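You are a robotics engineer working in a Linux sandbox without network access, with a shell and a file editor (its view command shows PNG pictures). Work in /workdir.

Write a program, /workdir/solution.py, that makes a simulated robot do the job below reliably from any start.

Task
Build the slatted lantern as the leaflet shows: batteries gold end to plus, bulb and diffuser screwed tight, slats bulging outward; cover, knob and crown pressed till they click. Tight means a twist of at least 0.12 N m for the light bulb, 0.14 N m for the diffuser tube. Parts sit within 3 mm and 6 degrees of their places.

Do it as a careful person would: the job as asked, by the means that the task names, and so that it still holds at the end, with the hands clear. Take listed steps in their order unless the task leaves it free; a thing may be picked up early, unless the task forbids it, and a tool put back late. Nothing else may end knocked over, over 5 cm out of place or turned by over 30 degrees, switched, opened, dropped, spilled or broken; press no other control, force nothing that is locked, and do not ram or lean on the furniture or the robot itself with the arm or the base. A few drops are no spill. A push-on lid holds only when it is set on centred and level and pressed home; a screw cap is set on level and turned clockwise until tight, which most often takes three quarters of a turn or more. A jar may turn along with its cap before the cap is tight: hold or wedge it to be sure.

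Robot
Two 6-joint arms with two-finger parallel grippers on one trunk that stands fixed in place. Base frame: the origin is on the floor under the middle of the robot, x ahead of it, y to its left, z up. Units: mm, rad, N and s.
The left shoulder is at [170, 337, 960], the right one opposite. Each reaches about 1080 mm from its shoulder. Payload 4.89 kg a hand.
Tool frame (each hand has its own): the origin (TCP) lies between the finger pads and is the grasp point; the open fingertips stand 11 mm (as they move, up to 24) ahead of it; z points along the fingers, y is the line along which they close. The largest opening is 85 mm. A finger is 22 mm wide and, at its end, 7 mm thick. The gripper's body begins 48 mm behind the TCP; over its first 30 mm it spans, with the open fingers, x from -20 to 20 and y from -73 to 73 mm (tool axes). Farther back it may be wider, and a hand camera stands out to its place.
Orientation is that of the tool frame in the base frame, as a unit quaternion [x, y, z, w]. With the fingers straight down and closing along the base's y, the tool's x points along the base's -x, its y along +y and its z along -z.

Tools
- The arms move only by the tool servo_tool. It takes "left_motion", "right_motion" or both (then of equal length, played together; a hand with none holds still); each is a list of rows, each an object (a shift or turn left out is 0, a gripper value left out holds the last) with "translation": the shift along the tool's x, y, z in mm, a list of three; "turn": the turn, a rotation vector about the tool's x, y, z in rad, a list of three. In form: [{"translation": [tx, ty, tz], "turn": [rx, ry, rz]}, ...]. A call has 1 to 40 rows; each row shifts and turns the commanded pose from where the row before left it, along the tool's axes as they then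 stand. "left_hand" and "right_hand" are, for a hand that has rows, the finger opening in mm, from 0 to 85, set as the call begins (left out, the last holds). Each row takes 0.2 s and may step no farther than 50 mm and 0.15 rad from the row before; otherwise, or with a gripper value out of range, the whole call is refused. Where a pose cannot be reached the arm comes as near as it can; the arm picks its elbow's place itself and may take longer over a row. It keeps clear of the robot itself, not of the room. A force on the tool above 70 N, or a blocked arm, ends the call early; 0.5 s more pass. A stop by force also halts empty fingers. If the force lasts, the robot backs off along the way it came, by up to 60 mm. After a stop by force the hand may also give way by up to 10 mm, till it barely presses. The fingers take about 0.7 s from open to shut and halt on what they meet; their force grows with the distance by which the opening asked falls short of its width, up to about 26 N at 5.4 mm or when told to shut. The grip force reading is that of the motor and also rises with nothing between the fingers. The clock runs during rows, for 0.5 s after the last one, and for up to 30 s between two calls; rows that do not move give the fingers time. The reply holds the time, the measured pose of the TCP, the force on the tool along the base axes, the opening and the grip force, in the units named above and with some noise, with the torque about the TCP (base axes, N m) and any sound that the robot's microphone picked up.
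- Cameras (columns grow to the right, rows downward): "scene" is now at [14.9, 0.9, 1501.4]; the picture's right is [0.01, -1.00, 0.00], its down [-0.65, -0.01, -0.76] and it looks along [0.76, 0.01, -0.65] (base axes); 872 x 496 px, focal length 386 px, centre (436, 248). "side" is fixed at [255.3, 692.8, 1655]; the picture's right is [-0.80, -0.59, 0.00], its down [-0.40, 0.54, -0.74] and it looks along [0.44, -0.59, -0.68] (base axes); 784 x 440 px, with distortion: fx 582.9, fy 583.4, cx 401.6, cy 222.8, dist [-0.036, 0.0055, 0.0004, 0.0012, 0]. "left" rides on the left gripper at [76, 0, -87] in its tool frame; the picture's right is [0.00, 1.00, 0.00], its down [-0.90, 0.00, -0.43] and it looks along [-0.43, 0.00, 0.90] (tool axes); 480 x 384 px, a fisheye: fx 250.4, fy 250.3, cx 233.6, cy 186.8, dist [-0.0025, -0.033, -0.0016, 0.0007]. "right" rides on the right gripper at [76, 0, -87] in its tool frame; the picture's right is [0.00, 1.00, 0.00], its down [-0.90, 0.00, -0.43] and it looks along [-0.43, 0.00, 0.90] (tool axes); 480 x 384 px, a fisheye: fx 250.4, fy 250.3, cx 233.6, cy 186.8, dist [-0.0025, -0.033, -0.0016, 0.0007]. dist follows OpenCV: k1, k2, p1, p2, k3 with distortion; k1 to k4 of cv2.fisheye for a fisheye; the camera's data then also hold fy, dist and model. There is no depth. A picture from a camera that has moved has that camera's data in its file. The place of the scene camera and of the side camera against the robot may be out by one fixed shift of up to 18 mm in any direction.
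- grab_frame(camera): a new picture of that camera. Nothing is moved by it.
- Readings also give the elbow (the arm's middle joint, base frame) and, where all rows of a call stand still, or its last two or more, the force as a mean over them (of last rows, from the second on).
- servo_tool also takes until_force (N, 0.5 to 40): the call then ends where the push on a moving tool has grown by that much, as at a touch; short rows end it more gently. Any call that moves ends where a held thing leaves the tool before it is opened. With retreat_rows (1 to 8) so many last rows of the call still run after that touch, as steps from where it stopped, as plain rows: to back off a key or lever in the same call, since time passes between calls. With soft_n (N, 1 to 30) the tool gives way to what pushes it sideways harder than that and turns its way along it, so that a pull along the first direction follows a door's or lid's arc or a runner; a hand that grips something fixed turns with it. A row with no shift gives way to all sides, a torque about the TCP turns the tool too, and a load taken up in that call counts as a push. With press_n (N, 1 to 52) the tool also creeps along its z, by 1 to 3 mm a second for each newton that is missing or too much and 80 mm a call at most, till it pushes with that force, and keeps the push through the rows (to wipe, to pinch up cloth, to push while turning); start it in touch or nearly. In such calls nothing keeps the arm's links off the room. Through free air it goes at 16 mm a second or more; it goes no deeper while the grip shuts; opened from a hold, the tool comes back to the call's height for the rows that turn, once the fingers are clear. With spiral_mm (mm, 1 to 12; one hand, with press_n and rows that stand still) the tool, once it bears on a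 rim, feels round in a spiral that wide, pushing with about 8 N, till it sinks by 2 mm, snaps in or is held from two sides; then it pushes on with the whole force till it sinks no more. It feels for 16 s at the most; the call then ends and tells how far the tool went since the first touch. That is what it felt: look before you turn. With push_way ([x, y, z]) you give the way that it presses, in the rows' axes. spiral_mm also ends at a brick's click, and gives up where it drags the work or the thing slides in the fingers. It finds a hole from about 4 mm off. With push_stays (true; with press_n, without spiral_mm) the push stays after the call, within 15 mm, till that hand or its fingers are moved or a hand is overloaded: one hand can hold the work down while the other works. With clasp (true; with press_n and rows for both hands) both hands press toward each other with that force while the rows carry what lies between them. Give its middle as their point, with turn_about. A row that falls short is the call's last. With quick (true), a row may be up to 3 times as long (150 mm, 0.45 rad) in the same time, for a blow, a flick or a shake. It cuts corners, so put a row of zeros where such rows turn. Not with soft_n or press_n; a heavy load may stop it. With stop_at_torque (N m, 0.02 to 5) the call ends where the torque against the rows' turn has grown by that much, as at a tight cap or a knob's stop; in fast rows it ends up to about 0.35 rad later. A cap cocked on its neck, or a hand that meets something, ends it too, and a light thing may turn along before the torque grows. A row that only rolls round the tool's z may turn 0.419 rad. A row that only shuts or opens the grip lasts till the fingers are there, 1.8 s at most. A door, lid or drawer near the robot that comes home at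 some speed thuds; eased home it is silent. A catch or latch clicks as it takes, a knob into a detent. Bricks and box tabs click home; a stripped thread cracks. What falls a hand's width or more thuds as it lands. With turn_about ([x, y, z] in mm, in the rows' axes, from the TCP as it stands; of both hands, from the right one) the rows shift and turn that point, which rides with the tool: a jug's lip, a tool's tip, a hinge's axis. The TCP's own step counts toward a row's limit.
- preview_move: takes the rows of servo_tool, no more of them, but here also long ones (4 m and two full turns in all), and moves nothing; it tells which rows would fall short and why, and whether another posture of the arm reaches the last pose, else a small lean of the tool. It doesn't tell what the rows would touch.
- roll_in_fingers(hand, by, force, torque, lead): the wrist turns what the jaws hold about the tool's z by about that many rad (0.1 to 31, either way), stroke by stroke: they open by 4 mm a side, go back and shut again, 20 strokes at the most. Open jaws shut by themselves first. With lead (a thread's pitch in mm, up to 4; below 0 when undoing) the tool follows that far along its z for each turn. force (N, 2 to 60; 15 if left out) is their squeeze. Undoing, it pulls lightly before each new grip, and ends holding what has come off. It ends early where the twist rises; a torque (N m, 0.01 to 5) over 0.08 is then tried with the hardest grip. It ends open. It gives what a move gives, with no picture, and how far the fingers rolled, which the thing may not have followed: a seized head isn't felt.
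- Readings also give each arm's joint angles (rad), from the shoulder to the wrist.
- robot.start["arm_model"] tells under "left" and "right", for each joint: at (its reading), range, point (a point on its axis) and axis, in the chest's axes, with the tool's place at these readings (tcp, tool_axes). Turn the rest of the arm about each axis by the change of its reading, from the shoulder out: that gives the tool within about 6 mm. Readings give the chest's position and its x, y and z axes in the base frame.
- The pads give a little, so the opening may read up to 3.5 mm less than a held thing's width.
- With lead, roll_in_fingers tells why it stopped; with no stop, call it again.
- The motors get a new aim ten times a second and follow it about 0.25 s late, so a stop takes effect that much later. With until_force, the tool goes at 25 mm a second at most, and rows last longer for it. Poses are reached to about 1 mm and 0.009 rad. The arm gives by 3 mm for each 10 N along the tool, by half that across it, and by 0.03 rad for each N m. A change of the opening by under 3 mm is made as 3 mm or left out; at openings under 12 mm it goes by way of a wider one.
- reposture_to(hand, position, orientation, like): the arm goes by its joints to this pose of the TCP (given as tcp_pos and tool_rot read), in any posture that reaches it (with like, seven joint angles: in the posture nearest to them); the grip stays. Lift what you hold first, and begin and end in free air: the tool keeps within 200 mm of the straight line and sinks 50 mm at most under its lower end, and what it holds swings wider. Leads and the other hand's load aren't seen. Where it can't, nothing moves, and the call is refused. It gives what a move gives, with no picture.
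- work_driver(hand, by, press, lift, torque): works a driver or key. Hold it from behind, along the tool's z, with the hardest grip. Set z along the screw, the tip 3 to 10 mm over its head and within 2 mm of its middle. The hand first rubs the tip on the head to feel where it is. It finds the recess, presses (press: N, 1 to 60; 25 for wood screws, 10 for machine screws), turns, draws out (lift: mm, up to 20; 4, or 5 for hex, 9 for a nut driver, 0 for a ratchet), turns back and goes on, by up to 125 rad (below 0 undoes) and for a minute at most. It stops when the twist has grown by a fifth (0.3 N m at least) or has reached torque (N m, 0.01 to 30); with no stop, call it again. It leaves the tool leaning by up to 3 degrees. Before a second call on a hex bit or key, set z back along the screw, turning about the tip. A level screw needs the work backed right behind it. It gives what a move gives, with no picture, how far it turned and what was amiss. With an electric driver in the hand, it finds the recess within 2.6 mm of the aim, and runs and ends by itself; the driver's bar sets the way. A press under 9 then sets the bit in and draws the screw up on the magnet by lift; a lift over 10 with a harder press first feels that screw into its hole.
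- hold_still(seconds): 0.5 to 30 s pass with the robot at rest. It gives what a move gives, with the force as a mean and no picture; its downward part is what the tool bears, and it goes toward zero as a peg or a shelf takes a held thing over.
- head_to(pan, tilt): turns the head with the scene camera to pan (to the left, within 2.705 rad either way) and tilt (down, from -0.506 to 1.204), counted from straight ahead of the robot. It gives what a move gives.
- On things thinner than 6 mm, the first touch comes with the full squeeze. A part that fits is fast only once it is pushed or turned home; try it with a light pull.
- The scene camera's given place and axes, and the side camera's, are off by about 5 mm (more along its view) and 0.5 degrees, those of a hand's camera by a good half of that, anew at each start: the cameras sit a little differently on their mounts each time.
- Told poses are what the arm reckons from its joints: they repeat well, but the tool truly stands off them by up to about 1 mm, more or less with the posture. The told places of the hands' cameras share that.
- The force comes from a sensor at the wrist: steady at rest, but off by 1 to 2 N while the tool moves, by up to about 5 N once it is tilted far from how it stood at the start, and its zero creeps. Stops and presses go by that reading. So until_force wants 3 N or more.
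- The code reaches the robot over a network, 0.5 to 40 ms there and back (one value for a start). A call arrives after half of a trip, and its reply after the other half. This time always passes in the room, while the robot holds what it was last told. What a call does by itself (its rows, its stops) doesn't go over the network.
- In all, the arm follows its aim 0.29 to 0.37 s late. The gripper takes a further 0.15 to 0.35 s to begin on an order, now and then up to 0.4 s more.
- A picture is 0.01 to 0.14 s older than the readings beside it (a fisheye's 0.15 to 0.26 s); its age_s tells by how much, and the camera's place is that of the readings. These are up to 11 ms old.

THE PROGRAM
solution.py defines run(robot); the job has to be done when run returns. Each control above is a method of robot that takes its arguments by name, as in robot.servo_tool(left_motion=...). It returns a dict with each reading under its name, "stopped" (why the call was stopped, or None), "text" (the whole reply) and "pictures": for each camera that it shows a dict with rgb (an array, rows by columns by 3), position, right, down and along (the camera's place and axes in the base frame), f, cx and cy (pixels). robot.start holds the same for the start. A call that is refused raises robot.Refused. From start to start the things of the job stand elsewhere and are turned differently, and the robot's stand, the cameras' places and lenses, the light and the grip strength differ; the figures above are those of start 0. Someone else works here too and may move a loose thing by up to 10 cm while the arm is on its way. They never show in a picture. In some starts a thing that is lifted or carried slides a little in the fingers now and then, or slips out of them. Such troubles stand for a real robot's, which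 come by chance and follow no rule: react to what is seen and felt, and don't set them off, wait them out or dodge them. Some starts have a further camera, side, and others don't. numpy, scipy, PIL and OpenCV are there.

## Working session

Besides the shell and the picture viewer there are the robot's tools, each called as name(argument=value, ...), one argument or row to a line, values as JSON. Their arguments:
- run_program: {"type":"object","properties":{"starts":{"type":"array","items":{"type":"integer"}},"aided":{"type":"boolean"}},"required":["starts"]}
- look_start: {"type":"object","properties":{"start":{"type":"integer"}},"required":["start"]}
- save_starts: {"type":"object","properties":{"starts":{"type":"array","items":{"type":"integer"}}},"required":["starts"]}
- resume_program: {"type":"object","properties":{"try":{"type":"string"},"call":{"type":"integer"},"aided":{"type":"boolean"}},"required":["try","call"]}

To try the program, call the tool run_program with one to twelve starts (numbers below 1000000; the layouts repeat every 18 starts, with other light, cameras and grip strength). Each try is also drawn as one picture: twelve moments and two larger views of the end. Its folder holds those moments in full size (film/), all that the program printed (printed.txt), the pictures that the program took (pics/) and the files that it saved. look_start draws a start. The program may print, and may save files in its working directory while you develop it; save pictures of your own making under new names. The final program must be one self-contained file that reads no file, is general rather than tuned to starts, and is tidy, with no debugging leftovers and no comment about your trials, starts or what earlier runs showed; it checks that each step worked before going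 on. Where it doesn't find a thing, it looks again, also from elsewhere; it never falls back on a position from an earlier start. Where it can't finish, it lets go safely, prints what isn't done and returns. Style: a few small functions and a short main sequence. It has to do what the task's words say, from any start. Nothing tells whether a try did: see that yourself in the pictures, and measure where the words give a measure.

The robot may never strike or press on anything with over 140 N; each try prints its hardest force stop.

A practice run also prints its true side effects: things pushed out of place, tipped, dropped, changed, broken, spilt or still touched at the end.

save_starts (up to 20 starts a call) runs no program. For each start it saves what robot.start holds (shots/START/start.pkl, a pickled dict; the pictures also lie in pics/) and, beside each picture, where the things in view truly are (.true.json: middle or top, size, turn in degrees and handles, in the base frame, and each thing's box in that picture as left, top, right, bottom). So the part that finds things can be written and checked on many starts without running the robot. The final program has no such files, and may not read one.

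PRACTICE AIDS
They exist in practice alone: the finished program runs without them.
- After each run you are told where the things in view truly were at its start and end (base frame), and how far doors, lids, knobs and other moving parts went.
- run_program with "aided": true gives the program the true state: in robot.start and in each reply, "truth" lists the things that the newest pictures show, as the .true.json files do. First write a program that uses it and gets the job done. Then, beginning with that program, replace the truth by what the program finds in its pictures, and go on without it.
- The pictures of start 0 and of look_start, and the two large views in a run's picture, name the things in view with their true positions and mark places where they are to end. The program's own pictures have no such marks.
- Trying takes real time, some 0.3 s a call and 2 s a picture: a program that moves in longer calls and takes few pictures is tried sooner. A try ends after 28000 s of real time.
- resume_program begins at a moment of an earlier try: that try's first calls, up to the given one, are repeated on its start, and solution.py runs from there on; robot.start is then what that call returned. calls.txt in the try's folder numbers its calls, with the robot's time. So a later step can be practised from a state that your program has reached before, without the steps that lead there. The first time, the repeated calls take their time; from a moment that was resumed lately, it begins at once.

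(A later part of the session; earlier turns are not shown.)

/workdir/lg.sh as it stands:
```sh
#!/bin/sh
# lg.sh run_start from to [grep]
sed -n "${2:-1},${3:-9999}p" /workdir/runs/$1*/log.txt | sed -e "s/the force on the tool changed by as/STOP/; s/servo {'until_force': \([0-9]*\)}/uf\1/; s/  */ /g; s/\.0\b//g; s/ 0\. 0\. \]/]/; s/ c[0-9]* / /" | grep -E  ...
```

run_program(
  starts=[0,2,4,6,7,8,9,10,11,12,13,14],
  aided=true,
)

```text
start 0: the program ran to its end; ended at 253 s after 167 calls; force stops 0; side effects: none; picture: runs/015_start0/film.png
truly, at the start (base frame, mm): lantern base middle [834.0, 59.0, 773.0], turned -91.0 degrees; pale slat middle [860.0, 382.0, 816.0], turned 180.0 degrees; dark slat middle [860.0, 253.0, 816.0], turned 180.0 degrees; pale slat middle [860.0, 341.0, 816.0], turned 180.0 degrees; dark slat middle [860.0, 209.0, 816.0], turned 180.0 degrees; pale slat middle [860.0, 297.0, 816.0], turned 180.0 degrees; dark slat middle [760.0, 383.0, 816.0], turned 180.0 degrees; pale slat middle [760.0, 295.0, 816.0], turned 180.0 degrees; dark slat middle [760.0, 341.0, 816.0], turned 180.0 degrees; pale slat middle [760.0, 209.0, 816.0], turned 180.0 degrees; dark slat middle [760.0, 251.0, 816.0], turned 180.0 degrees; reflector ring middle [797.0, -131.0, 750.0], turned -89.0 degrees; lantern battery middle [784.0, -315.0, 751.0], turned -89.0 degrees; lantern battery middle [734.0, -316.0, 751.0], turned -89.0 degrees; battery cover middle [739.0, -219.0, 754.0], turned -89.0 degrees; dimmer knob middle [734.0, -132.0, 752.0], turned -89.0 degrees
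truly, at the end (base frame, mm): lantern base middle [834.0, 58.0, 773.0], turned -91.0 degrees; pale slat middle [860.0, 382.0, 816.0], turned 180.0 degrees; dark slat middle [860.0, 253.0, 816.0], turned 180.0 degrees; pale slat middle [860.0, 341.0, 816.0], turned 180.0 degrees; dark slat middle [860.0, 209.0, 816.0], turned 180.0 degrees; pale slat middle [860.0, 297.0, 816.0], turned 180.0 degrees; dark slat middle [760.0, 383.0, 816.0], turned 180.0 degrees; pale slat middle [760.0, 295.0, 816.0], turned 180.0 degrees; dark slat middle [760.0, 341.0, 816.0], turned 180.0 degrees; pale slat middle [760.0, 209.0, 816.0], turned 180.0 degrees; dark slat middle [760.0, 251.0, 816.0], turned 180.0 degrees; reflector ring middle [797.0, -131.0, 750.0], turned -89.0 degrees; lantern battery middle [777.0, -236.0, 751.0], turned -91.0 degrees; lantern battery middle [763.0, 89.0, 768.0], turned -92.0 degrees; battery cover middle [736.0, -219.0, 754.0], turned -92.0 degrees; dimmer knob middle [734.0, -132.0, 752.0], turned -89.0 degrees
fit_battery: the battery slipped out of the fingers
fit_battery: the battery is not where it was seen
fit_battery: the fingers met something on the way to the battery
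fit_battery: the fingers met something on the way to the battery
Not done: the fingers met something on the way to the battery. Missing: ['battery', 'knob', 'cover', 'ring', 'bulb', 'tube', 'crown', 'slat']

start 2: the program ran to its end; ended at 1530 s after 961 calls; force stops 0; side effects: none; picture: runs/015_start2/film.png
truly, at the start (base frame, mm): lantern base middle [746.0, -5.0, 773.0], turned -87.0 degrees; pale slat middle [771.0, 317.0, 816.0], turned 175.0 degrees; dark slat middle [759.0, 188.0, 816.0], turned 175.0 degrees; pale slat middle [767.0, 276.0, 816.0], turned 175.0 degrees; dark slat middle [755.0, 144.0, 816.0], turned 175.0 degrees; pale slat middle [763.0, 232.0, 816.0], turned 175.0 degrees; dark slat middle [672.0, 326.0, 816.0], turned 175.0 degrees; pale slat middle [664.0, 238.0, 816.0], turned 175.0 degrees; dark slat middle [668.0, 285.0, 816.0], turned 175.0 degrees; pale slat middle [656.0, 153.0, 816.0], turned 175.0 degrees; dark slat middle [660.0, 195.0, 816.0], turned 175.0 degrees; reflector ring middle [693.0, -180.0, 750.0], turned -90.0 degrees; lantern battery middle [679.0, -364.0, 751.0], turned -90.0 degrees; lantern battery middle [629.0, -364.0, 751.0], turned -90.0 degrees; battery cover middle [624.0, -246.0, 754.0], turned -88.0 degrees; dimmer knob middle [630.0, -180.0, 752.0], turned -90.0 degrees
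truly, at the end (base frame, mm): lantern base middle [746.0, -3.0, 773.0], turned -93.0 degrees; pale slat middle [820.0, 113.0, 761.0], turned -112.0 degrees; dark slat middle [751.0, -63.0, 831.0], turned -111.0 degrees; pale slat middle [724.0, 35.0, 831.0], turned 141.0 degrees; dark slat middle [757.0, 56.0, 831.0], turned 105.0 degrees; pale slat middle [736.0, -31.0, 844.0], turned 33.0 degrees; dark slat middle [153.0, 88.0, 48.0], turned 38.0 degrees; pale slat middle [837.0, -7.0, 832.0], turned -3.0 degrees; dark slat middle [823.0, -45.0, 831.0], turned -39.0 degrees; pale slat middle [789.0, -66.0, 831.0], turned -75.0 degrees; dark slat middle [827.0, 29.0, 831.0], turned 33.0 degrees; reflector ring middle [773.0, -4.0, 794.0], turned -96.0 degrees; lantern battery middle [675.0, 29.0, 768.0], turned -93.0 degrees; lantern battery middle [657.0, 30.0, 768.0], turned -93.0 degrees; battery cover middle [666.0, 29.0, 770.0], turned -93.0 degrees; dimmer knob middle [662.0, -49.0, 769.0], turned -92.0 degrees
fit_battery: the battery is not where it was seen
fit_slat: the slat is not where it was seen
fit_slat: the fingers met something on the way to the slat
fit_slat: the slat is not where it was seen
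fit_slat: the slat is not where it was seen
fit_crown: the crown is not where it was seen
fit_crown: the crown did not click
fit_crown: the crown is not to be seen
fit_crown: the crown is not to be seen
Not done: the crown is not to be seen. Missing: ['crown']

start 4: the program ran to its end; ended at 1255 s after 733 calls; force stops 0; side effects: none; picture: runs/015_start4/film.png
truly, at the start (base frame, mm): lantern base middle [844.0, 10.0, 773.0], turned -86.0 degrees; pale slat middle [879.0, 327.0, 816.0], turned 180.0 degrees; dark slat middle [879.0, 197.0, 816.0], turned -180.0 degrees; pale slat middle [879.0, 285.0, 816.0], turned -180.0 degrees; dark slat middle [879.0, 153.0, 816.0], turned -180.0 degrees; pale slat middle [879.0, 241.0, 816.0], turned -180.0 degrees; dark slat middle [779.0, 327.0, 816.0], turned 180.0 degrees; pale slat middle [779.0, 239.0, 816.0], turned 180.0 degrees; dark slat middle [779.0, 285.0, 816.0], turned -180.0 degrees; pale slat middle [779.0, 153.0, 816.0], turned -180.0 degrees; dark slat middle [779.0, 195.0, 816.0], turned 180.0 degrees; reflector ring middle [795.0, -188.0, 750.0], turned -90.0 degrees; lantern battery middle [782.0, -372.0, 751.0], turned -90.0 degrees; lantern battery middle [732.0, -372.0, 751.0], turned -90.0 degrees; battery cover middle [772.0, -278.0, 754.0], turned 146.0 degrees; dimmer knob middle [732.0, -188.0, 752.0], turned -90.0 degrees
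truly, at the end (base frame, mm): lantern base middle [759.0, 16.0, 773.0], turned -103.0 degrees; pale slat middle [819.0, 64.0, 831.0], turned 59.0 degrees; dark slat middle [781.0, 72.0, 831.0], turned 95.0 degrees; pale slat middle [729.0, -15.0, 831.0], turned -157.0 degrees; dark slat middle [725.0, 24.0, 831.0], turned 167.0 degrees; pale slat middle [745.0, 58.0, 831.0], turned 131.0 degrees; dark slat middle [828.0, -38.0, 831.0], turned -49.0 degrees; pale slat middle [848.0, -6.0, 832.0], turned -13.0 degrees; dark slat middle [845.0, 35.0, 831.0], turned 23.0 degrees; pale slat middle [792.0, -53.0, 831.0], turned -85.0 degrees; dark slat middle [754.0, -44.0, 831.0], turned -121.0 degrees; lantern battery middle [678.0, 64.0, 768.0], turned -103.0 degrees; lantern battery middle [696.0, 60.0, 768.0], turned -103.0 degrees; battery cover middle [687.0, 62.0, 770.0], turned 77.0 degrees; dimmer knob middle [669.0, -14.0, 769.0], turned -13.0 degrees; light bulb middle [787.0, 10.0, 823.0], turned 74.0 degrees

start 6: the program ran to its end; ended at 1385 s after 888 calls; force stops 0; side effects: none; picture: runs/015_start6/film.png
truly, at the start (base frame, mm): lantern base middle [875.0, 3.0, 773.0], turned -86.0 degrees; pale slat middle [909.0, 329.0, 816.0], turned 175.0 degrees; dark slat middle [899.0, 200.0, 816.0], turned 176.0 degrees; pale slat middle [906.0, 288.0, 816.0], turned 176.0 degrees; dark slat middle [896.0, 157.0, 816.0], turned 176.0 degrees; pale slat middle [903.0, 244.0, 816.0], turned 176.0 degrees; dark slat middle [810.0, 337.0, 816.0], turned 175.0 degrees; pale slat middle [803.0, 250.0, 816.0], turned 175.0 degrees; dark slat middle [806.0, 296.0, 816.0], turned 176.0 degrees; pale slat middle [796.0, 164.0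, 816.0], turned 176.0 degrees; dark slat middle [799.0, 206.0, 816.0], turned 175.0 degrees; reflector ring middle [843.0, -180.0, 750.0], turned -90.0 degrees; lantern battery middle [829.0, -364.0, 751.0], turned -90.0 degrees; lantern battery middle [779.0, -364.0, 751.0], turned -90.0 degrees; battery cover middle [785.0, -268.0, 754.0], turned -90.0 degrees; dimmer knob middle [780.0, -180.0, 752.0], turned -90.0 degrees
truly, at the end (base frame, mm): lantern base middle [758.0, 12.0, 772.0], turned -104.0 degrees; pale slat middle [817.0, 59.0, 831.0], turned 58.0 degrees; dark slat middle [779.0, 69.0, 831.0], turned 94.0 degrees; pale slat middle [726.0, -18.0, 830.0], turned -157.0 degrees; dark slat middle [724.0, 21.0, 830.0], turned 166.0 degrees; pale slat middle [743.0, 54.0, 830.0], turned 130.0 degrees; dark slat middle [824.0, -43.0, 832.0], turned -50.0 degrees; pale slat middle [845.0, -10.0, 832.0], turned -14.0 degrees; dark slat middle [842.0, 29.0, 832.0], turned 22.0 degrees; pale slat middle [787.0, -57.0, 831.0], turned -86.0 degrees; dark slat middle [750.0, -48.0, 830.0], turned -122.0 degrees; reflector ring middle [785.0, 6.0, 793.0], turned -104.0 degrees; lantern battery middle [677.0, 62.0, 766.0], turned -104.0 degrees; lantern battery middle [695.0, 58.0, 766.0], turned -104.0 degrees; battery cover middle [686.0, 59.0, 768.0], turned -104.0 degrees; dimmer knob middle [667.0, -17.0, 767.0], turned -14.0 degrees
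fit_battery: the battery is not where it was seen
fit_slat: the slat is not where it was seen
fit_slat: the slat is not where it was seen
fit_crown: the crown did not click
fit_crown: the crown is not to be seen
fit_crown: the crown is not to be seen
fit_crown: the crown is not to be seen
Not done: the crown is not to be seen. Missing: ['crown']

start 7: the program ran to its end; ended at 1280 s after 756 calls; force stops 0; side effects: none; picture: runs/015_start7/film.png
truly, at the start (base frame, mm): lantern base middle [782.0, 62.0, 773.0], turned -89.0 degrees; pale slat middle [855.0, 380.0, 816.0], turned -180.0 degrees; dark slat middle [856.0, 250.0, 816.0], turned -180.0 degrees; pale slat middle [855.0, 338.0, 816.0], turned -180.0 degrees; dark slat middle [856.0, 206.0, 816.0], turned -180.0 degrees; pale slat middle [856.0, 294.0, 816.0], turned -180.0 degrees; dark slat middle [755.0, 379.0, 816.0], turned -180.0 degrees; pale slat middle [756.0, 291.0, 816.0], turned -180.0 degrees; dark slat middle [755.0, 338.0, 816.0], turned -180.0 degrees; pale slat middle [756.0, 206.0, 816.0], turned -180.0 degrees; dark slat middle [756.0, 247.0, 816.0], turned -180.0 degrees; reflector ring middle [793.0, -130.0, 750.0], turned -90.0 degrees; lantern battery middle [779.0, -314.0, 751.0], turned -90.0 degrees; lantern battery middle [729.0, -314.0, 751.0], turned -90.0 degrees; battery cover middle [775.0, -201.0, 754.0], turned -7.0 degrees; dimmer knob middle [730.0, -130.0, 752.0], turned -90.0 degrees
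truly, at the end (base frame, mm): lantern base middle [760.0, 69.0, 773.0], turned -105.0 degrees; pale slat middle [821.0, 115.0, 831.0], turned 57.0 degrees; dark slat middle [784.0, 125.0, 831.0], turned 93.0 degrees; pale slat middle [728.0, 39.0, 831.0], turned -159.0 degrees; dark slat middle [726.0, 78.0, 831.0], turned 165.0 degrees; pale slat middle [747.0, 111.0, 831.0], turned 129.0 degrees; dark slat middle [827.0, 13.0, 831.0], turned -51.0 degrees; pale slat middle [848.0, 46.0, 831.0], turned -15.0 degrees; dark slat middle [846.0, 85.0, 831.0], turned 21.0 degrees; pale slat middle [791.0, -1.0, 831.0], turned -87.0 degrees; dark slat middle [753.0, 9.0, 831.0], turned -123.0 degrees; reflector ring middle [787.0, 63.0, 794.0], turned -106.0 degrees; lantern battery middle [680.0, 120.0, 768.0], turned -105.0 degrees; lantern battery middle [698.0, 115.0, 768.0], turned -105.0 degrees; battery cover middle [689.0, 117.0, 770.0], turned -105.0 degrees; dimmer knob middle [669.0, 41.0, 769.0], turned 0.0 degrees

start 8: the program ran to its end; ended at 1180 s after 718 calls; force stops 0; side effects: none; picture: runs/015_start8/film.png
truly, at the start (base frame, mm): lantern base middle [800.0, 1.0, 773.0], turned -86.0 degrees; pale slat middle [864.0, 322.0, 816.0], turned 174.0 degrees; dark slat middle [851.0, 194.0, 816.0], turned 174.0 degrees; pale slat middle [859.0, 281.0, 816.0], turned 174.0 degrees; dark slat middle [847.0, 150.0, 816.0], turned 174.0 degrees; pale slat middle [855.0, 238.0, 816.0], turned 174.0 degrees; dark slat middle [764.0, 332.0, 816.0], turned 174.0 degrees; pale slat middle [755.0, 245.0, 816.0], turned 174.0 degrees; dark slat middle [760.0, 291.0, 816.0], turned 174.0 degrees; pale slat middle [747.0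, 160.0, 816.0], turned 174.0 degrees; dark slat middle [751.0, 201.0, 816.0], turned 174.0 degrees; reflector ring middle [800.0, -182.0, 750.0], turned -89.0 degrees; lantern battery middle [789.0, -366.0, 751.0], turned -89.0 degrees; lantern battery middle [739.0, -367.0, 751.0], turned -89.0 degrees; battery cover middle [765.0, -259.0, 754.0], turned -14.0 degrees; dimmer knob middle [737.0, -183.0, 752.0], turned -89.0 degrees
truly, at the end (base frame, mm): lantern base middle [756.0, 8.0, 773.0], turned -103.0 degrees; pale slat middle [815.0, 56.0, 831.0], turned 59.0 degrees; dark slat middle [778.0, 65.0, 831.0], turned 94.0 degrees; pale slat middle [725.0, -22.0, 831.0], turned -157.0 degrees; dark slat middle [721.0, 17.0, 831.0], turned 167.0 degrees; pale slat middle [742.0, 50.0, 831.0], turned 131.0 degrees; dark slat middle [824.0, -46.0, 831.0], turned -50.0 degrees; pale slat middle [844.0, -13.0, 831.0], turned -13.0 degrees; dark slat middle [841.0, 26.0, 831.0], turned 22.0 degrees; pale slat middle [788.0, -61.0, 831.0], turned -86.0 degrees; dark slat middle [750.0, -52.0, 831.0], turned -121.0 degrees; reflector ring middle [782.0, 2.0, 794.0], turned -103.0 degrees; lantern battery middle [675.0, 57.0, 768.0], turned -103.0 degrees; lantern battery middle [692.0, 53.0, 768.0], turned -103.0 degrees; battery cover middle [683.0, 54.0, 770.0], turned -103.0 degrees; dimmer knob middle [665.0, -22.0, 769.0], turned -29.0 degrees

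start 9: the program ran to its end; ended at 1322 s after 816 calls; force stops 0; side effects: sl slat on the floor; picture: runs/015_start9/film.png
truly, at the start (base frame, mm): lantern base middle [818.0, -2.0, 773.0], turned -91.0 degrees; pale slat middle [874.0, 356.0, 816.0], turned -179.0 degrees; dark slat middle [877.0, 226.0, 816.0], turned -179.0 degrees; pale slat middle [875.0, 314.0, 816.0], turned -179.0 degrees; dark slat middle [878.0, 182.0, 816.0], turned -179.0 degrees; pale slat middle [876.0, 270.0, 816.0], turned -179.0 degrees; dark slat middle [774.0, 353.0, 816.0], turned -179.0 degrees; pale slat middle [776.0, 265.0, 816.0], turned -179.0 degrees; dark slat middle [775.0, 312.0, 816.0], turned -179.0 degrees; pale slat middle [778.0, 180.0, 816.0], turned -179.0 degrees; dark slat middle [777.0, 221.0, 816.0], turned -179.0 degrees; reflector ring middle [793.0, -180.0, 750.0], turned -90.0 degrees; lantern battery middle [779.0, -364.0, 751.0], turned -90.0 degrees; lantern battery middle [729.0, -364.0, 751.0], turned -90.0 degrees; battery cover middle [749.0, -265.0, 754.0], turned -54.0 degrees; dimmer knob middle [730.0, -180.0, 752.0], turned -90.0 degrees
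truly, at the end (base frame, mm): lantern base middle [748.0, -2.0, 773.0], turned -94.0 degrees; pale slat middle [800.0, 55.0, 831.0], turned 68.0 degrees; dark slat middle [755.0, -63.0, 832.0], turned -112.0 degrees; pale slat middle [723.0, -37.0, 831.0], turned -148.0 degrees; dark slat middle [683.0, 31.0, 783.0], turned 92.0 degrees; pale slat middle [406.0, 317.0, 2.0], turned -56.0 degrees; dark slat middle [897.0, -85.0, 754.0], turned 60.0 degrees; pale slat middle [839.0, -8.0, 831.0], turned -3.0 degrees; dark slat middle [714.0, 0.0, 831.0], turned 176.0 degrees; pale slat middle [822.0, -152.0, 755.0], turned -175.0 degrees; dark slat middle [830.0, 30.0, 831.0], turned 32.0 degrees; reflector ring middle [776.0, -4.0, 794.0], turned -94.0 degrees; lantern battery middle [661.0, 33.0, 768.0], turned -93.0 degrees; lantern battery middle [678.0, 32.0, 768.0], turned -94.0 degrees; battery cover middle [669.0, 31.0, 770.0], turned -94.0 degrees; dimmer knob middle [664.0, -46.0, 769.0], turned -20.0 degrees
fit_slat: the slat is not where it was seen
fit_slat: the slat is not where it was seen
fit_slat: the slat is not where it was seen
fit_slat: the slat slipped out of the fingers

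start 10: the program ran to its end; ended at 1324 s after 785 calls; force stops 0; side effects: none; picture: runs/015_start10/film.png
truly, at the start (base frame, mm): lantern base middle [814.0, 60.0, 773.0], turned -91.0 degrees; pale slat middle [845.0, 394.0, 816.0], turned -172.0 degrees; dark slat middle [862.0, 266.0, 816.0], turned -172.0 degrees; pale slat middle [850.0, 353.0, 816.0], turned -172.0 degrees; dark slat middle [868.0, 222.0, 816.0], turned -172.0 degrees; pale slat middle [856.0, 309.0, 816.0], turned -172.0 degrees; dark slat middle [746.0, 380.0, 816.0], turned -172.0 degrees; pale slat middle [758.0, 293.0, 816.0], turned -172.0 degrees; dark slat middle [751.0, 339.0, 816.0], turned -172.0 degrees; pale slat middle [769.0, 208.0, 816.0], turned -172.0 degrees; dark slat middle [764.0, 249.0, 816.0], turned -172.0 degrees; reflector ring middle [792.0, -130.0, 750.0], turned -90.0 degrees; lantern battery middle [778.0, -314.0, 751.0], turned -90.0 degrees; lantern battery middle [728.0, -314.0, 751.0], turned -90.0 degrees; battery cover middle [734.0, -218.0, 754.0], turned -90.0 degrees; dimmer knob middle [729.0, -130.0, 752.0], turned -90.0 degrees
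truly, at the end (base frame, mm): lantern base middle [766.0, 62.0, 773.0], turned -100.0 degrees; pale slat middle [824.0, 112.0, 831.0], turned 62.0 degrees; dark slat middle [786.0, 119.0, 831.0], turned 98.0 degrees; pale slat middle [737.0, 30.0, 831.0], turned -154.0 degrees; dark slat middle [732.0, 68.0, 831.0], turned 170.0 degrees; pale slat middle [750.0, 102.0, 831.0], turned 134.0 degrees; dark slat middle [837.0, 11.0, 831.0], turned -46.0 degrees; pale slat middle [856.0, 46.0, 831.0], turned -10.0 degrees; dark slat middle [925.0, 91.0, 762.0], turned 113.0 degrees; pale slat middle [802.0, -5.0, 831.0], turned -82.0 degrees; dark slat middle [764.0, 2.0, 831.0], turned -118.0 degrees; reflector ring middle [793.0, 57.0, 794.0], turned -100.0 degrees; lantern battery middle [683.0, 107.0, 768.0], turned -100.0 degrees; lantern battery middle [701.0, 103.0, 768.0], turned -100.0 degrees; battery cover middle [692.0, 104.0, 770.0], turned -100.0 degrees; dimmer knob middle [678.0, 28.0, 769.0], turned -10.0 degrees
fit_ring: the ring is not where it was seen

start 11: the program ran to its end; ended at 1322 s after 818 calls; force stops 0; side effects: none; picture: runs/015_start11/film.png
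truly, at the start (base frame, mm): lantern base middle [737.0, 47.0, 773.0], turned -92.0 degrees; pale slat middle [752.0, 401.0, 816.0], turned -177.0 degrees; dark slat middle [758.0, 271.0, 816.0], turned -177.0 degrees; pale slat middle [754.0, 359.0, 816.0], turned -177.0 degrees; dark slat middle [760.0, 227.0, 816.0], turned -177.0 degrees; pale slat middle [756.0, 315.0, 816.0], turned -177.0 degrees; dark slat middle [652.0, 396.0, 816.0], turned -177.0 degrees; pale slat middle [657.0, 308.0, 816.0], turned -177.0 degrees; dark slat middle [654.0, 355.0, 816.0], turned -177.0 degrees; pale slat middle [661.0, 223.0, 816.0], turned -177.0 degrees; dark slat middle [659.0, 264.0, 816.0], turned -177.0 degrees; reflector ring middle [693.0, -130.0, 750.0], turned -90.0 degrees; lantern battery middle [679.0, -314.0, 751.0], turned -90.0 degrees; lantern battery middle [629.0, -314.0, 751.0], turned -90.0 degrees; battery cover middle [662.0, -224.0, 754.0], turned -56.0 degrees; dimmer knob middle [630.0, -130.0, 752.0], turned -90.0 degrees
truly, at the end (base frame, mm): lantern base middle [736.0, 48.0, 773.0], turned -96.0 degrees; pale slat middle [789.0, 102.0, 831.0], turned 66.0 degrees; dark slat middle [750.0, 107.0, 831.0], turned 102.0 degrees; pale slat middle [708.0, 15.0, 832.0], turned -150.0 degrees; dark slat middle [665.0, 122.0, 779.0], turned -165.0 degrees; pale slat middle [717.0, 87.0, 831.0], turned 138.0 degrees; dark slat middle [811.0, 3.0, 831.0], turned -42.0 degrees; pale slat middle [827.0, 40.0, 832.0], turned -6.0 degrees; dark slat middle [818.0, 76.0, 831.0], turned 30.0 degrees; pale slat middle [779.0, -16.0, 832.0], turned -78.0 degrees; dark slat middle [738.0, -13.0, 831.0], turned -114.0 degrees; reflector ring middle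 [763.0, 45.0, 794.0], turned -94.0 degrees; lantern battery middle [649.0, 85.0, 768.0], turned -96.0 degrees; lantern battery middle [667.0, 84.0, 768.0], turned -96.0 degrees; battery cover middle [658.0, 84.0, 770.0], turned -96.0 degrees; dimmer knob middle [650.0, 6.0, 769.0], turned 29.0 degrees
fit_cap: the knob is not where it was seen

start 12: the program ran to its end; ended at 1284 s after 779 calls; force stops 0; side effects: none; picture: runs/015_start12/film.png
truly, at the start (base frame, mm): lantern base middle [841.0, 60.0, 773.0], turned -87.0 degrees; pale slat middle [875.0, 383.0, 816.0], turned 173.0 degrees; dark slat middle [860.0, 254.0, 816.0], turned 173.0 degrees; pale slat middle [870.0, 342.0, 816.0], turned 173.0 degrees; dark slat middle [855.0, 211.0, 816.0], turned 173.0 degrees; pale slat middle [865.0, 298.0, 816.0], turned 173.0 degrees; dark slat middle [776.0, 394.0, 816.0], turned 173.0 degrees; pale slat middle [766.0, 307.0, 816.0], turned 173.0 degrees; dark slat middle [771.0, 353.0, 816.0], turned 173.0 degrees; pale slat middle [756.0, 222.0, 816.0], turned 173.0 degrees; dark slat middle [761.0, 263.0, 816.0], turned 173.0 degrees; reflector ring middle [793.0, -130.0, 750.0], turned -90.0 degrees; lantern battery middle [779.0, -314.0, 751.0], turned -90.0 degrees; lantern battery middle [729.0, -314.0, 751.0], turned -90.0 degrees; battery cover middle [743.0, -236.0, 754.0], turned -173.0 degrees; dimmer knob middle [730.0, -130.0, 752.0], turned -90.0 degrees
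truly, at the end (base frame, mm): lantern base middle [763.0, 64.0, 773.0], turned -97.0 degrees; pale slat middle [744.0, 103.0, 831.0], turned 138.0 degrees; dark slat middle [778.0, 122.0, 831.0], turned 101.0 degrees; pale slat middle [817.0, 118.0, 831.0], turned 66.0 degrees; dark slat middle [728.0, 68.0, 831.0], turned 174.0 degrees; pale slat middle [735.0, 30.0, 831.0], turned -151.0 degrees; dark slat middle [846.0, 90.0, 832.0], turned 29.0 degrees; pale slat middle [853.0, 53.0, 831.0], turned -7.0 degrees; dark slat middle [837.0, 18.0, 831.0], turned -42.0 degrees; pale slat middle [803.0, -1.0, 831.0], turned -79.0 degrees; dark slat middle [766.0, 2.0, 832.0], turned -115.0 degrees; reflector ring middle [790.0, 61.0, 794.0], turned -101.0 degrees; lantern battery middle [677.0, 103.0, 768.0], turned -97.0 degrees; lantern battery middle [694.0, 101.0, 768.0], turned -97.0 degrees; battery cover middle [685.0, 101.0, 770.0], turned -97.0 degrees; dimmer knob middle [676.0, 24.0, 769.0], turned -7.0 degrees

start 13: the program ran to its end; ended at 1362 s after 838 calls; force stops 0; side effects: none; picture: runs/015_start13/film.png
truly, at the start (base frame, mm): lantern base middle [898.0, -36.0, 773.0], turned -91.0 degrees; pale slat middle [896.0, 300.0, 816.0], turned -173.0 degrees; dark slat middle [911.0, 172.0, 816.0], turned -173.0 degrees; pale slat middle [901.0, 259.0, 816.0], turned -173.0 degrees; dark slat middle [917.0, 128.0, 816.0], turned -173.0 degrees; pale slat middle [906.0, 216.0, 816.0], turned -173.0 degrees; dark slat middle [796.0, 288.0, 816.0], turned -173.0 degrees; pale slat middle [807.0, 201.0, 816.0], turned -173.0 degrees; dark slat middle [801.0, 247.0, 816.0], turned -173.0 degrees; pale slat middle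 [817.0, 116.0, 816.0], turned -173.0 degrees; dark slat middle [812.0, 157.0, 816.0], turned -173.0 degrees; reflector ring middle [845.0, -224.0, 750.0], turned -90.0 degrees; lantern battery middle [830.0, -408.0, 751.0], turned -90.0 degrees; lantern battery middle [780.0, -408.0, 751.0], turned -90.0 degrees; battery cover middle [787.0, -311.0, 754.0], turned -90.0 degrees; dimmer knob middle [782.0, -223.0, 752.0], turned -90.0 degrees
truly, at the end (base frame, mm): lantern base middle [734.0, -26.0, 772.0], turned -111.0 degrees; pale slat middle [799.0, 13.0, 832.0], turned 51.0 degrees; dark slat middle [762.0, 27.0, 831.0], turned 87.0 degrees; pale slat middle [698.0, -52.0, 830.0], turned -165.0 degrees; dark slat middle [708.0, -15.0, 844.0], turned 157.0 degrees; pale slat middle [724.0, 16.0, 830.0], turned 123.0 degrees; dark slat middle [792.0, -89.0, 832.0], turned -57.0 degrees; pale slat middle [818.0, -59.0, 832.0], turned -21.0 degrees; dark slat middle [820.0, -20.0, 832.0], turned 15.0 degrees; pale slat middle [754.0, -98.0, 831.0], turned -93.0 degrees; dark slat middle [718.0, -83.0, 830.0], turned -129.0 degrees; reflector ring middle [759.0, -36.0, 793.0], turned -112.0 degrees; lantern battery middle [661.0, 34.0, 765.0], turned -112.0 degrees; lantern battery middle [678.0, 27.0, 766.0], turned -112.0 degrees; battery cover middle [669.0, 30.0, 768.0], turned -111.0 degrees; dimmer knob middle [641.0, -43.0, 766.0], turned 45.0 degrees
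fit_battery: the battery is not where it was seen
fit_cap: the knob is not where it was seen
fit_crown: the crown did not click
fit_crown: the crown is not to be seen
Not done: the base is not to be seen. Missing: ['crown']

start 14: the program ran to its end; ended at 90 s after 61 calls; force stops 0; side effects: none; picture: runs/015_start14/film.png
truly, at the start (base frame, mm): lantern base middle [795.0, 40.0, 773.0], turned -90.0 degrees; pale slat middle [819.0, 397.0, 816.0], turned 177.0 degrees; dark slat middle [813.0, 267.0, 816.0], turned 177.0 degrees; pale slat middle [817.0, 355.0, 816.0], turned 177.0 degrees; dark slat middle [811.0, 223.0, 816.0], turned 177.0 degrees; pale slat middle [815.0, 311.0, 816.0], turned 177.0 degrees; dark slat middle [719.0, 401.0, 816.0], turned 177.0 degrees; pale slat middle [715.0, 313.0, 816.0], turned 177.0 degrees; dark slat middle [717.0, 360.0, 816.0], turned 177.0 degrees; pale slat middle [711.0, 228.0, 816.0], turned 177.0 degrees; dark slat middle [713.0, 269.0, 816.0], turned 177.0 degrees; reflector ring middle [743.0, -130.0, 750.0], turned -90.0 degrees; lantern battery middle [729.0, -314.0, 751.0], turned -90.0 degrees; lantern battery middle [679.0, -314.0, 751.0], turned -90.0 degrees; battery cover middle [704.0, -204.0, 754.0], turned 14.0 degrees; dimmer knob middle [680.0, -130.0, 752.0], turned -90.0 degrees
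truly, at the end (base frame, mm): lantern base middle [795.0, 40.0, 773.0], turned -90.0 degrees; pale slat middle [819.0, 397.0, 816.0], turned 177.0 degrees; dark slat middle [813.0, 267.0, 816.0], turned 177.0 degrees; pale slat middle [817.0, 355.0, 816.0], turned 177.0 degrees; dark slat middle [811.0, 223.0, 816.0], turned 177.0 degrees; pale slat middle [815.0, 311.0, 816.0], turned 177.0 degrees; dark slat middle [719.0, 401.0, 816.0], turned 177.0 degrees; pale slat middle [715.0, 313.0, 816.0], turned 177.0 degrees; dark slat middle [717.0, 360.0, 816.0], turned 177.0 degrees; pale slat middle [711.0, 228.0, 816.0], turned 177.0 degrees; dark slat middle [713.0, 269.0, 816.0], turned 177.0 degrees; reflector ring middle [743.0, -130.0, 750.0], turned -90.0 degrees; lantern battery middle [729.0, -314.0, 751.0], turned -90.0 degrees; lantern battery middle [679.0, -314.0, 751.0], turned -90.0 degrees; battery cover middle [704.0, -204.0, 754.0], turned 14.0 degrees; dimmer knob middle [680.0, -130.0, 752.0], turned -90.0 degrees
calibrate: the pictures of the base do not agree
calibrate: the pictures of the base do not agree
calibrate: the pictures of the base do not agree
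calibrate: the pictures of the base do not agree
Not done: the pictures of the base do not agree. Missing: ['battery', 'knob', 'cover', 'ring', 'bulb', 'tube', 'crown', 'slat']
```

```bash
cd /workdir; for s in 0 2 4 6 7 8 9 10 11 12 13; do echo "== $s"; ./lg.sh 015_start$s/../015_start$s 1 2>/dev/null | head -0; grep -E 'SLIDE|!!|LOST|thud|left the tool|OOR' runs/015_start$s/log.txt | sed -e 's/  */ /g; s/ c[0-9]* / /; s/array//' | cut -c1-120; done
```

```text
== 0
[157s p27] servo {} [ 770.7 -176.9 831.5] F [ 0.5 0. -0.1] Tz 0.03 w 0.0 the held thing left the tool; the co 
[157s p27] !! fit_battery: the battery slipped out of the fingers
[178s p33] !! fit_battery: the battery is not where it was seen
[214s p40] !! fit_battery: the fingers met something on the way to the battery
[250s p47] !! fit_battery: the fingers met something on the way to the battery
[253s p47] !! Not done: the fingers met something on the way to the battery. Missing: ['battery', 'knob', 'cover', 'ring
== 2
[162s p32] !! fit_battery: the battery is not where it was seen
[810s p82] in hand slat -0.8 a0.78 (([-0.2, -0.4, 0.7]), 3) SLIDE
[818s p83] in hand slat -10.2 a0.74 (([ 0.7, -0.7, 0.9]), 0) SLIDE
[861s p87] in hand slat -5.9 a0.85 (([ -0.3, -0. , -13.6]), 1) SLIDE
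[892s p89] !! fit_slat: the slat is not where it was seen
[920s p96] !! fit_slat: the fingers met something on the way to the slat
[953s p103] servo {} [755.5 237.2 924.6] F [-0.4 0.1 0. ] Tz 0.0 w 21.1 OOR 
[970s p105] in hand slat -4.2 a0.75 (([ 0.7, 0.5, -0.1]), 0) SLIDE
[996s p107] !! fit_slat: the slat is not where it was seen
[1031s p116] in hand slat -1.2 a0.84 (([-0.4, 0.7, -4.4]), 0) SLIDE
[1039s p117] in hand slat -17.5 a0.67 (([-0.6, 1. , -9.2]), 0) SLIDE
[1150s p127] in hand slat -0.9 a0.71 (([-1. , -0.6, -4.1]), 0) SLIDE
[1192s p131] in hand slat 3.3 a0.85 (([ 0.3, -0.2, -1. ]), 1) SLIDE
[1196s p132] in hand slat -13.3 a0.75 (([ 0.6, -0. , -5.6]), 1) SLIDE
[1245s p137] in hand slat -16.2 a0.88 (([-1.2, -0.1, -0.8]), 0) SLIDE
[1266s p138] !! fit_slat: the slat is not where it was seen
[1308s p147] in hand slat 2.0 a0.78 (([ 1.1, 1.2, -0.7]), 1) SLIDE
[1313s p148] in hand slat -15.8 a0.87 (([ 0.8, 0.3, -3. ]), 1) SLIDE
[1330s p148] servo {} [723.4 -3.9 959.6] F [-0.4 -0.1 0.1] Tz -0.03 w 16.0 thud 
[1344s p150] !! fit_crown: the crown is not where it was seen
[1386s p159] base [728.91 243.63] 1.3835 0.37 LOST
[1415s p163] servo {} [725.9 244.7 936. ] F [ 0.1 -0.5 0.8] Tz 0.0 w 42.2 thud 
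[1456s p163] !! fit_crown: the crown did not click
[1493s p177] !! fit_crown: the crown is not to be seen
[1529s p191] !! fit_crown: the crown is not to be seen
[1530s p191] !! Not done: the crown is not to be seen. Missing: ['crown']
== 4
[734s p61] in hand slat -11.7 a0.84 (([-0.5, -1. , -1.9]), 0) SLIDE
[791s p66] in hand slat -10.6 a0.68 (([ 1.2, -0.3, -2.2]), 0) SLIDE
[839s p70] in hand slat -4.4 a0.81 (([-0. , 0.5, -1.7]), 0) SLIDE
[843s p71] in hand slat -14.9 a0.78 (([-0.2, 0.4, 5.7]), 0) SLIDE
[890s p76] in hand slat -15.0 a0.55 (([ 1. , 0.5, -1.6]), 0) SLIDE
[935s p81] in hand slat -10.6 a0.70 (([ 0.3, 1. , -1.4]), 0) SLIDE
[985s p86] in hand slat -13.0 a0.84 (([ 0.2, -0.3, -2.1]), 0) SLIDE
[1026s p90] in hand slat -15.1 a0.76 (([ 0.1, -0.5, -1.7]), 3) SLIDE
[1034s p91] in hand slat -11.9 a0.87 (([-0. , 0.2, 11.7]), 0) SLIDE
[1080s p96] in hand slat -10.9 a0.83 (([ 1.4, -0.3, -2. ]), 0) SLIDE
[1127s p100] in hand slat -4.8 a0.81 (([-0. , 0.9, -1.1]), 0) SLIDE
[1135s p101] in hand slat -12.5 a0.87 (([0. , 0.4, 4.2]), 0) SLIDE
[1182s p106] in hand slat -7.4 a0.84 (([ 0.1, 0.9, -2.1]), 0) SLIDE
== 6
[72s p20] !! fit_battery: the battery is not where it was seen
[692s p67] in hand slat -12.4 a0.84 (([0.9, 0.1, 0. ]), 1) SLIDE
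[843s p81] in hand slat -10.6 a0.80 (([-0.3, -0.8, -0.3]), 0) SLIDE
[851s p82] in hand slat -13.7 a0.59 (([ 0.7, -0. , 9.8]), 0) SLIDE
[885s p86] in hand slat -10.7 a0.68 (([ 1.1, 0.2, -0.6]), 0) SLIDE
[889s p87] in hand slat -16.3 a0.68 (([ 0.6, -0.6, 10.4]), 0) SLIDE
[929s p91] in hand slat 5.4 a0.79 (([-0.3, 0.3, -0.8]), 5) SLIDE
[937s p92] in hand slat -15.6 a0.80 (([ 0.5, -0. , -5.8]), 0) SLIDE
[989s p97] in hand slat -10.3 a0.84 (([ 0.3, 0. , -0.2]), 0) SLIDE
[1011s p98] !! fit_slat: the slat is not where it was seen
[1048s p107] in hand slat -2.3 a0.81 (([-1.2, -0.8, -0.3]), 0) SLIDE
[1055s p108] in hand slat -16.5 a0.81 (([-0.9, -0. , 1.8]), 0) SLIDE
[1095s p112] in hand slat 1.2 a0.82 (([-0. , 0.4, 0.1]), 0) SLIDE
[1103s p113] in hand slat -1.6 a0.84 (([ 0.1, -0.5, -1.3]), 0) SLIDE
[1130s p115] !! fit_slat: the slat is not where it was seen
[1175s p125] in hand slat -10.9 a0.85 (([-0.4, -0.1, 0.3]), 0) SLIDE
[1278s p130] !! fit_crown: the crown did not click
[1313s p144] !! fit_crown: the crown is not to be seen
[1348s p158] !! fit_crown: the crown is not to be seen
[1384s p172] !! fit_crown: the crown is not to be seen
[1385s p172] !! Not done: the crown is not to be seen. Missing: ['crown']
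== 7
[720s p60] in hand slat -10.1 a0.85 (([ 0.3, 0.5, -0.3]), 1) SLIDE
[721s p60] servo {} [ 833.4 52.5 1056.4] F [ 0.5 0.9 -0.2] Tz -0.02 w 5.0 OOR 
[722s p60] servo {} [834.5 48.7 990.4] F [0.4 0.5 0.1] Tz -0.02 w 5.0 OOR 
[727s p61] in hand slat -13.9 a0.88 (([0.4, 0.3, 9.9]), 1) SLIDE
[728s p61] servo {} [835.2 48.5 927.3] F [ 0.1 0.7 -0.2] Tz -0.03 w 5.0 OOR 
[780s p66] in hand slat -14.0 a0.75 (([-0.2, -0.1, 0.7]), 0) SLIDE
[840s p71] in hand slat -9.8 a0.79 (([-0.1, -0.4, -0.1]), 0) SLIDE
[873s p75] in hand slat 2.4 a0.84 (([-0.1, -0.4, -0. ]), 0) SLIDE
[882s p76] in hand slat -12.0 a0.56 (([ 0. , -0.8, -1.9]), 0) SLIDE
[929s p80] in hand slat -16.7 a0.79 (([ 0.2, 0. , -0.1]), 0) SLIDE
[938s p81] in hand slat -10.1 a0.80 (([ 0.5, -0.2, 16.7]), 0) SLIDE
[981s p85] in hand slat -4.4 a0.79 (([0.6, 0.3, 0.1]), 2) SLIDE
[989s p86] in hand slat -17.0 a0.86 (([0.5, 0.2, 5.3]), 0) SLIDE
[1037s p90] in hand slat -9.9 a0.84 (([-0.2, 0.7, -0.1]), 0) SLIDE
[1045s p91] in hand slat -10.5 a0.88 (([ 0.2, 0.6, 10.4]), 0) SLIDE
[1092s p95] in hand slat -9.5 a0.85 (([-0. , -0.6, 0.8]), 0) SLIDE
[1096s p96] in hand slat -14.5 a0.86 (([-0.2, 0.2, 11.3]), 0) SLIDE
[1154s p101] in hand slat -10.8 a0.87 (([0.1, 0.7, 0.2]), 0) SLIDE
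[1198s p106] in hand slat -10.6 a0.87 (([-0.2, 0.4, 0.6]), 0) SLIDE
== 8
[675s p60] in hand slat 0.3 a0.82 (([ 0.3, 0.2, -1.1]), 4) SLIDE
[683s p61] in hand slat -14.1 a0.82 (([0.7, 0.1, 3.5]), 0) SLIDE
[780s p71] in hand slat -9.5 a0.78 (([-0.4, 0. , -1.2]), 0) SLIDE
[817s p75] in hand slat 3.5 a0.80 (([ 0.4, -0.7, -0.9]), 0) SLIDE
[825s p76] in hand slat 0.4 a0.58 (([-0.3, -0.5, -3.3]), 0) SLIDE
[859s p80] in hand slat -18.6 a0.80 (([ 1.3, -0. , -0.5]), 0) SLIDE
[867s p81] in hand slat -11.3 a0.69 (([ 0.7, -0.2, 18.3]), 0) SLIDE
[911s p85] in hand slat 1.9 a0.84 (([-0.3, 0.6, -0.8]), 5) SLIDE
[919s p86] in hand slat -11.1 a0.85 (([-1.1, 0.5, -4.8]), 0) SLIDE
[958s p90] in hand slat -0.5 a0.82 (([-0. , 0.6, -1.6]), 3) SLIDE
[966s p91] in hand slat -15.7 a0.87 (([0.1, 0.3, 2.1]), 0) SLIDE
[1013s p95] in hand slat 3.9 a0.82 (([-0.3, 0.6, -1. ]), 0) SLIDE
[1017s p96] in hand slat -12.4 a0.65 (([-1.1, -0.2, -4.9]), 0) SLIDE
[1054s p100] in hand slat -4.2 a0.78 (([-0.4, -0.1, -1.1]), 0) SLIDE
[1062s p101] in hand slat -9.8 a0.86 (([ 0.3, -0.8, 0.7]), 0) SLIDE
[1103s p105] in hand slat 3.0 a0.77 (([-0.1, 0.1, -1.6]), 0) SLIDE
[1106s p106] in hand slat -8.5 a0.78 (([-0.6, -0.3, -4.6]), 0) SLIDE
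== 9
[151s p28] in hand battery -0.4 a0.45 (([-1.8, 0.6, 2.6]), 6) SLIDE
[159s p29] in hand battery -1.8 a0.40 (([-1.8, 0.6, 4. ]), 6) SLIDE
[720s p61] in hand slat -10.3 a0.63 (([0.2, 0.9, 1.3]), 0) SLIDE
[764s p65] in hand slat -37.3 a0.67 (([-0.6, 0.6, 2. ]), 4) SLIDE
[772s p66] in hand slat -9.9 a0.74 (([-1. , 1.1, 39.5]), 0) SLIDE
[814s p70] in hand slat -10.1 a0.64 (([0.6, 0. , 1.2]), 0) SLIDE
[822s p71] in hand slat -18.1 a0.72 (([ 0.9, -0.6, 11.7]), 0) SLIDE
[842s p72] !! fit_slat: the slat is not where it was seen
[886s p81] in hand slat -15.3 a0.58 (([ 0.2, 0.3, -0.3]), 0) SLIDE
[893s p82] in hand slat -11.9 a0.55 (([ 0.5, -0.2, 12.9]), 0) SLIDE
[913s p83] !! fit_slat: the slat is not where it was seen
[954s p92] in hand slat -29.6 a0.51 (([ 1.1, -0.2, -0.7]), 0) SLIDE
[961s p93] in hand slat -16.4 a0.49 (([ 1.5, -0.9, 27.5]), 0) SLIDE
[978s p93] servo {} [736.4 26.9 983.8] F [-0.2 -0.4 -0.7] Tz -0.03 w 15.9 thud, thud 
[980s p93] servo {} [787.3 376.2 965.1] F [-0.5 -0.8 -0.3] Tz -0.02 w 20.9 thud 
[998s p97] in hand slat -18.1 a0.52 (([ 1.3, 0.5, -4.7]), 5) SLIDE
[1001s p98] in hand slat -12.4 a0.63 (([ 1.7, 0.5, 14.1]), 1) SLIDE
[1016s p98] servo {} [817.2 -37.3 920.7] F [-0.4 -0.4 0.1] Tz -0.01 w 15.9 thud 
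[1022s p99] !! fit_slat: the slat is not where it was seen
[1055s p107] servo {} [ 787.3 277.1 1017.7] F [-0.6 -0.3 -0.7] Tz -0.03 w 0.0 the held thing left the tool; the co 
[1055s p107] !! fit_slat: the slat slipped out of the fingers
[1086s p116] in hand slat -31.4 a0.71 (([-1. , 0.1, -5.6]), 2) SLIDE
[1094s p117] in hand slat -16.9 a0.47 (([-0.5, 0.3, 27.9]), 1) SLIDE
[1136s p121] in hand slat -53.7 a0.62 (([-0.1, 1. , -5.3]), 1) SLIDE
[1144s p122] in hand slat -1.4 a0.66 (([-0.5, 0.6, 44.4]), 1) SLIDE
[1183s p126] in hand slat -24.4 a0.54 (([-0.4, -0.7, -1. ]), 0) SLIDE
[1191s p127] in hand slat -18.2 a0.67 (([-0.5, 0.1, 24.9]), 0) SLIDE
[1246s p137] in hand slat -15.2 a0.58 (([-2. , -0.1, -1. ]), 0) SLIDE
[1253s p138] in hand slat -14.2 a0.66 (([-1.2, -0.6, 15.5]), 0) SLIDE
== 10
[356s p43] !! fit_ring: the ring is not where it was seen
[734s p67] in hand slat -1.2 a0.72 (([-0.2, -0.3, 0.5]), 2) SLIDE
[743s p68] in hand slat -12.7 a0.72 (([-0.6, -0.3, -2.5]), 0) SLIDE
[782s p72] in hand slat 3.1 a0.84 (([ 1. , -0.4, -3. ]), 1) SLIDE
[786s p73] in hand slat -12.9 a0.56 (([ 0.3, -0.7, -5.6]), 1) SLIDE
[832s p77] in hand slat 4.0 a0.80 (([0.2, 0.4, 0.5]), 0) SLIDE
[840s p78] in hand slat -12.4 a0.82 (([ 0.4, -0.2, -3. ]), 0) SLIDE
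[882s p82] in hand slat 2.3 a0.78 (([ 0.8, -0.6, 0.4]), 0) SLIDE
[890s p83] in hand slat -9.4 a0.65 (([ 0.9, -0.1, -3.9]), 0) SLIDE
[929s p87] in hand slat -2.7 a0.79 (([1.1, 0.2, 0.3]), 0) SLIDE
[934s p88] in hand slat 5.3 a0.67 (([0.8, 0.3, 1.9]), 0) SLIDE
[978s p92] in hand slat 4.5 a0.79 (([0.9, 0.3, 0.3]), 3) SLIDE
[981s p93] in hand slat -12.7 a0.86 (([ 0.8, -0.1, -3.4]), 0) SLIDE
[1031s p97] in hand slat -5.0 a0.82 (([ 0.7, 0.7, -4.4]), 1) SLIDE
[1036s p98] in hand slat -10.7 a0.81 (([ 0.8, 0.1, -0.5]), 1) SLIDE
[1084s p102] in hand slat 3.2 a0.76 (([ 0.8, -0.7, 0.5]), 0) SLIDE
[1093s p103] in hand slat -10.3 a0.71 (([ 0.8, 0.1, -4. ]), 0) SLIDE
[1137s p107] in hand slat 3.6 a0.74 (([ 0.7, -0.1, -4.4]), 1) SLIDE
[1146s p108] in hand slat -13.0 a0.57 (([ 0.8, 0.4, -7.8]), 1) SLIDE
[1244s p112] in hand slat 6.7 a0.80 (([ 1. , -0.4, 0.4]), 0) SLIDE
[1252s p113] in hand slat -17.7 a0.63 (([ 1.3, 0.4, -7.4]), 0) SLIDE
== 11
[196s p31] !! fit_cap: the knob is not where it was seen
[784s p66] in hand slat -15.1 a0.81 (([-0.1, -0.5, -0.5]), 0) SLIDE
[830s p70] in hand slat 2.3 a0.76 (([-0.5, 0.4, -0.2]), 0) SLIDE
[838s p71] in hand slat -2.9 a0.69 (([ 0.4, -0.3, -3.4]), 0) SLIDE
[891s p76] in hand slat -15.9 a0.56 (([-0.6, 0.1, -0.4]), 0) SLIDE
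[942s p81] in hand slat -11.5 a0.54 (([-0.6, 0.4, -0.9]), 0) SLIDE
[986s p85] in hand slat 4.1 a0.65 (([ 0.5, 0.5, -0.7]), 0) SLIDE
[993s p86] in hand slat -14.9 a0.72 (([-0.4, 0.4, -5. ]), 0) SLIDE
[1047s p91] in hand slat -12.9 a0.69 (([ 0.3, 0.1, -4.4]), 2) SLIDE
[1146s p101] in hand slat -13.1 a0.78 (([-0.1, 0.2, -0.4]), 0) SLIDE
[1186s p106] in hand slat -10.4 a0.75 (([-0.9, 0.5, -0.8]), 0) SLIDE
[1231s p110] in hand slat -19.5 a0.69 (([ 0.1, 0.9, -0.4]), 0) SLIDE
[1239s p111] in hand slat -9.0 a0.61 (([ 0.2, 0.4, 19. ]), 0) SLIDE
== 12
[776s p66] in hand slat -12.9 a0.76 (([-0.9, 1.2, -0.2]), 0) SLIDE
[831s p71] in hand slat -10.1 a0.70 (([ 0.9, -0.5, -0.1]), 0) SLIDE
[919s p80] in hand slat 1.8 a0.73 (([ 0.3, -0.8, 0.3]), 0) SLIDE
[927s p81] in hand slat -15.0 a0.59 (([ 0.7, -1. , -1.7]), 0) SLIDE
[982s p86] in hand slat -12.3 a0.87 (([-0.2, 1.3, -0.5]), 0) SLIDE
[1023s p90] in hand slat -2.5 a0.83 (([1.5, 0.5, 0.3]), 0) SLIDE
[1028s p91] in hand slat 2.8 a0.84 (([1.1, 1. , 2.5]), 0) SLIDE
[1128s p100] in hand slat 3.0 a0.77 (([-0.2, -0.7, 0. ]), 0) SLIDE
[1137s p101] in hand slat -4.8 a0.83 (([ 0.6, -1.1, -4.5]), 0) SLIDE
[1190s p105] in hand slat 1.7 a0.82 (([-0.5, -0.7, -0.4]), 0) SLIDE
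[1196s p106] in hand slat -2.9 a0.82 (([-1.2, -1.5, -2.3]), 0) SLIDE
== 13
[117s p25] !! fit_battery: the battery is not where it was seen
[210s p37] !! fit_cap: the knob is not where it was seen
[744s p74] in hand slat -10.8 a0.76 (([-0.2, -0.1, 0.2]), 0) SLIDE
[798s p79] in hand slat -12.0 a0.67 (([0.3, 0.3, 0.5]), 0) SLIDE
[830s p83] in hand slat -11.7 a0.82 (([ 0.1, 0.3, -0.4]), 0) SLIDE
[834s p84] in hand slat -12.2 a0.84 (([-0. , 0.1, 11.6]), 0) SLIDE
[882s p88] in hand slat -4.2 a0.82 (([ 1.3, 0. , -0.1]), 0) SLIDE
[890s p89] in hand slat -14.9 a0.66 (([0.8, 0.5, 4.9]), 0) SLIDE
[932s p93] in hand slat 1.2 a0.75 (([ 0.4, -0.1, 0.3]), 1) SLIDE
[937s p94] in hand slat -30.4 a0.66 (([ 1.1, 0.1, -1. ]), 0) SLIDE
[987s p99] in hand slat -14.7 a0.87 (([-0.7, 0.4, 0.2]), 0) SLIDE
[1039s p104] in hand slat -10.6 a0.84 (([ 0.4, -0.2, -0.4]), 0) SLIDE
[1088s p108] in hand slat -11.7 a0.74 (([0.6, 0.4, 0.3]), 1) SLIDE
[1092s p109] in hand slat -15.9 a0.83 (([ 0.4, 0. , 12.4]), 0) SLIDE
[1138s p113] in hand slat -19.6 a0.66 (([ 1., -0., 0.]), 0) SLIDE
[1146s p114] in hand slat -13.0 a0.76 (([ 1.3, -0.4, 19.2]), 0) SLIDE
[1186s p118] in hand slat -18.4 a0.78 (([ 0.1, -0.5, 0.8]), 0) SLIDE
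[1194s p119] in hand slat -15.5 a0.84 (([ 0.5, -0.3, 18.8]), 0) SLIDE
[1293s p124] !! fit_crown: the crown did not click
[1343s p142] !! fit_crown: the crown is not to be seen
[1362s p148] !! Not done: the base is not to be seen. Missing: ['crown']
```

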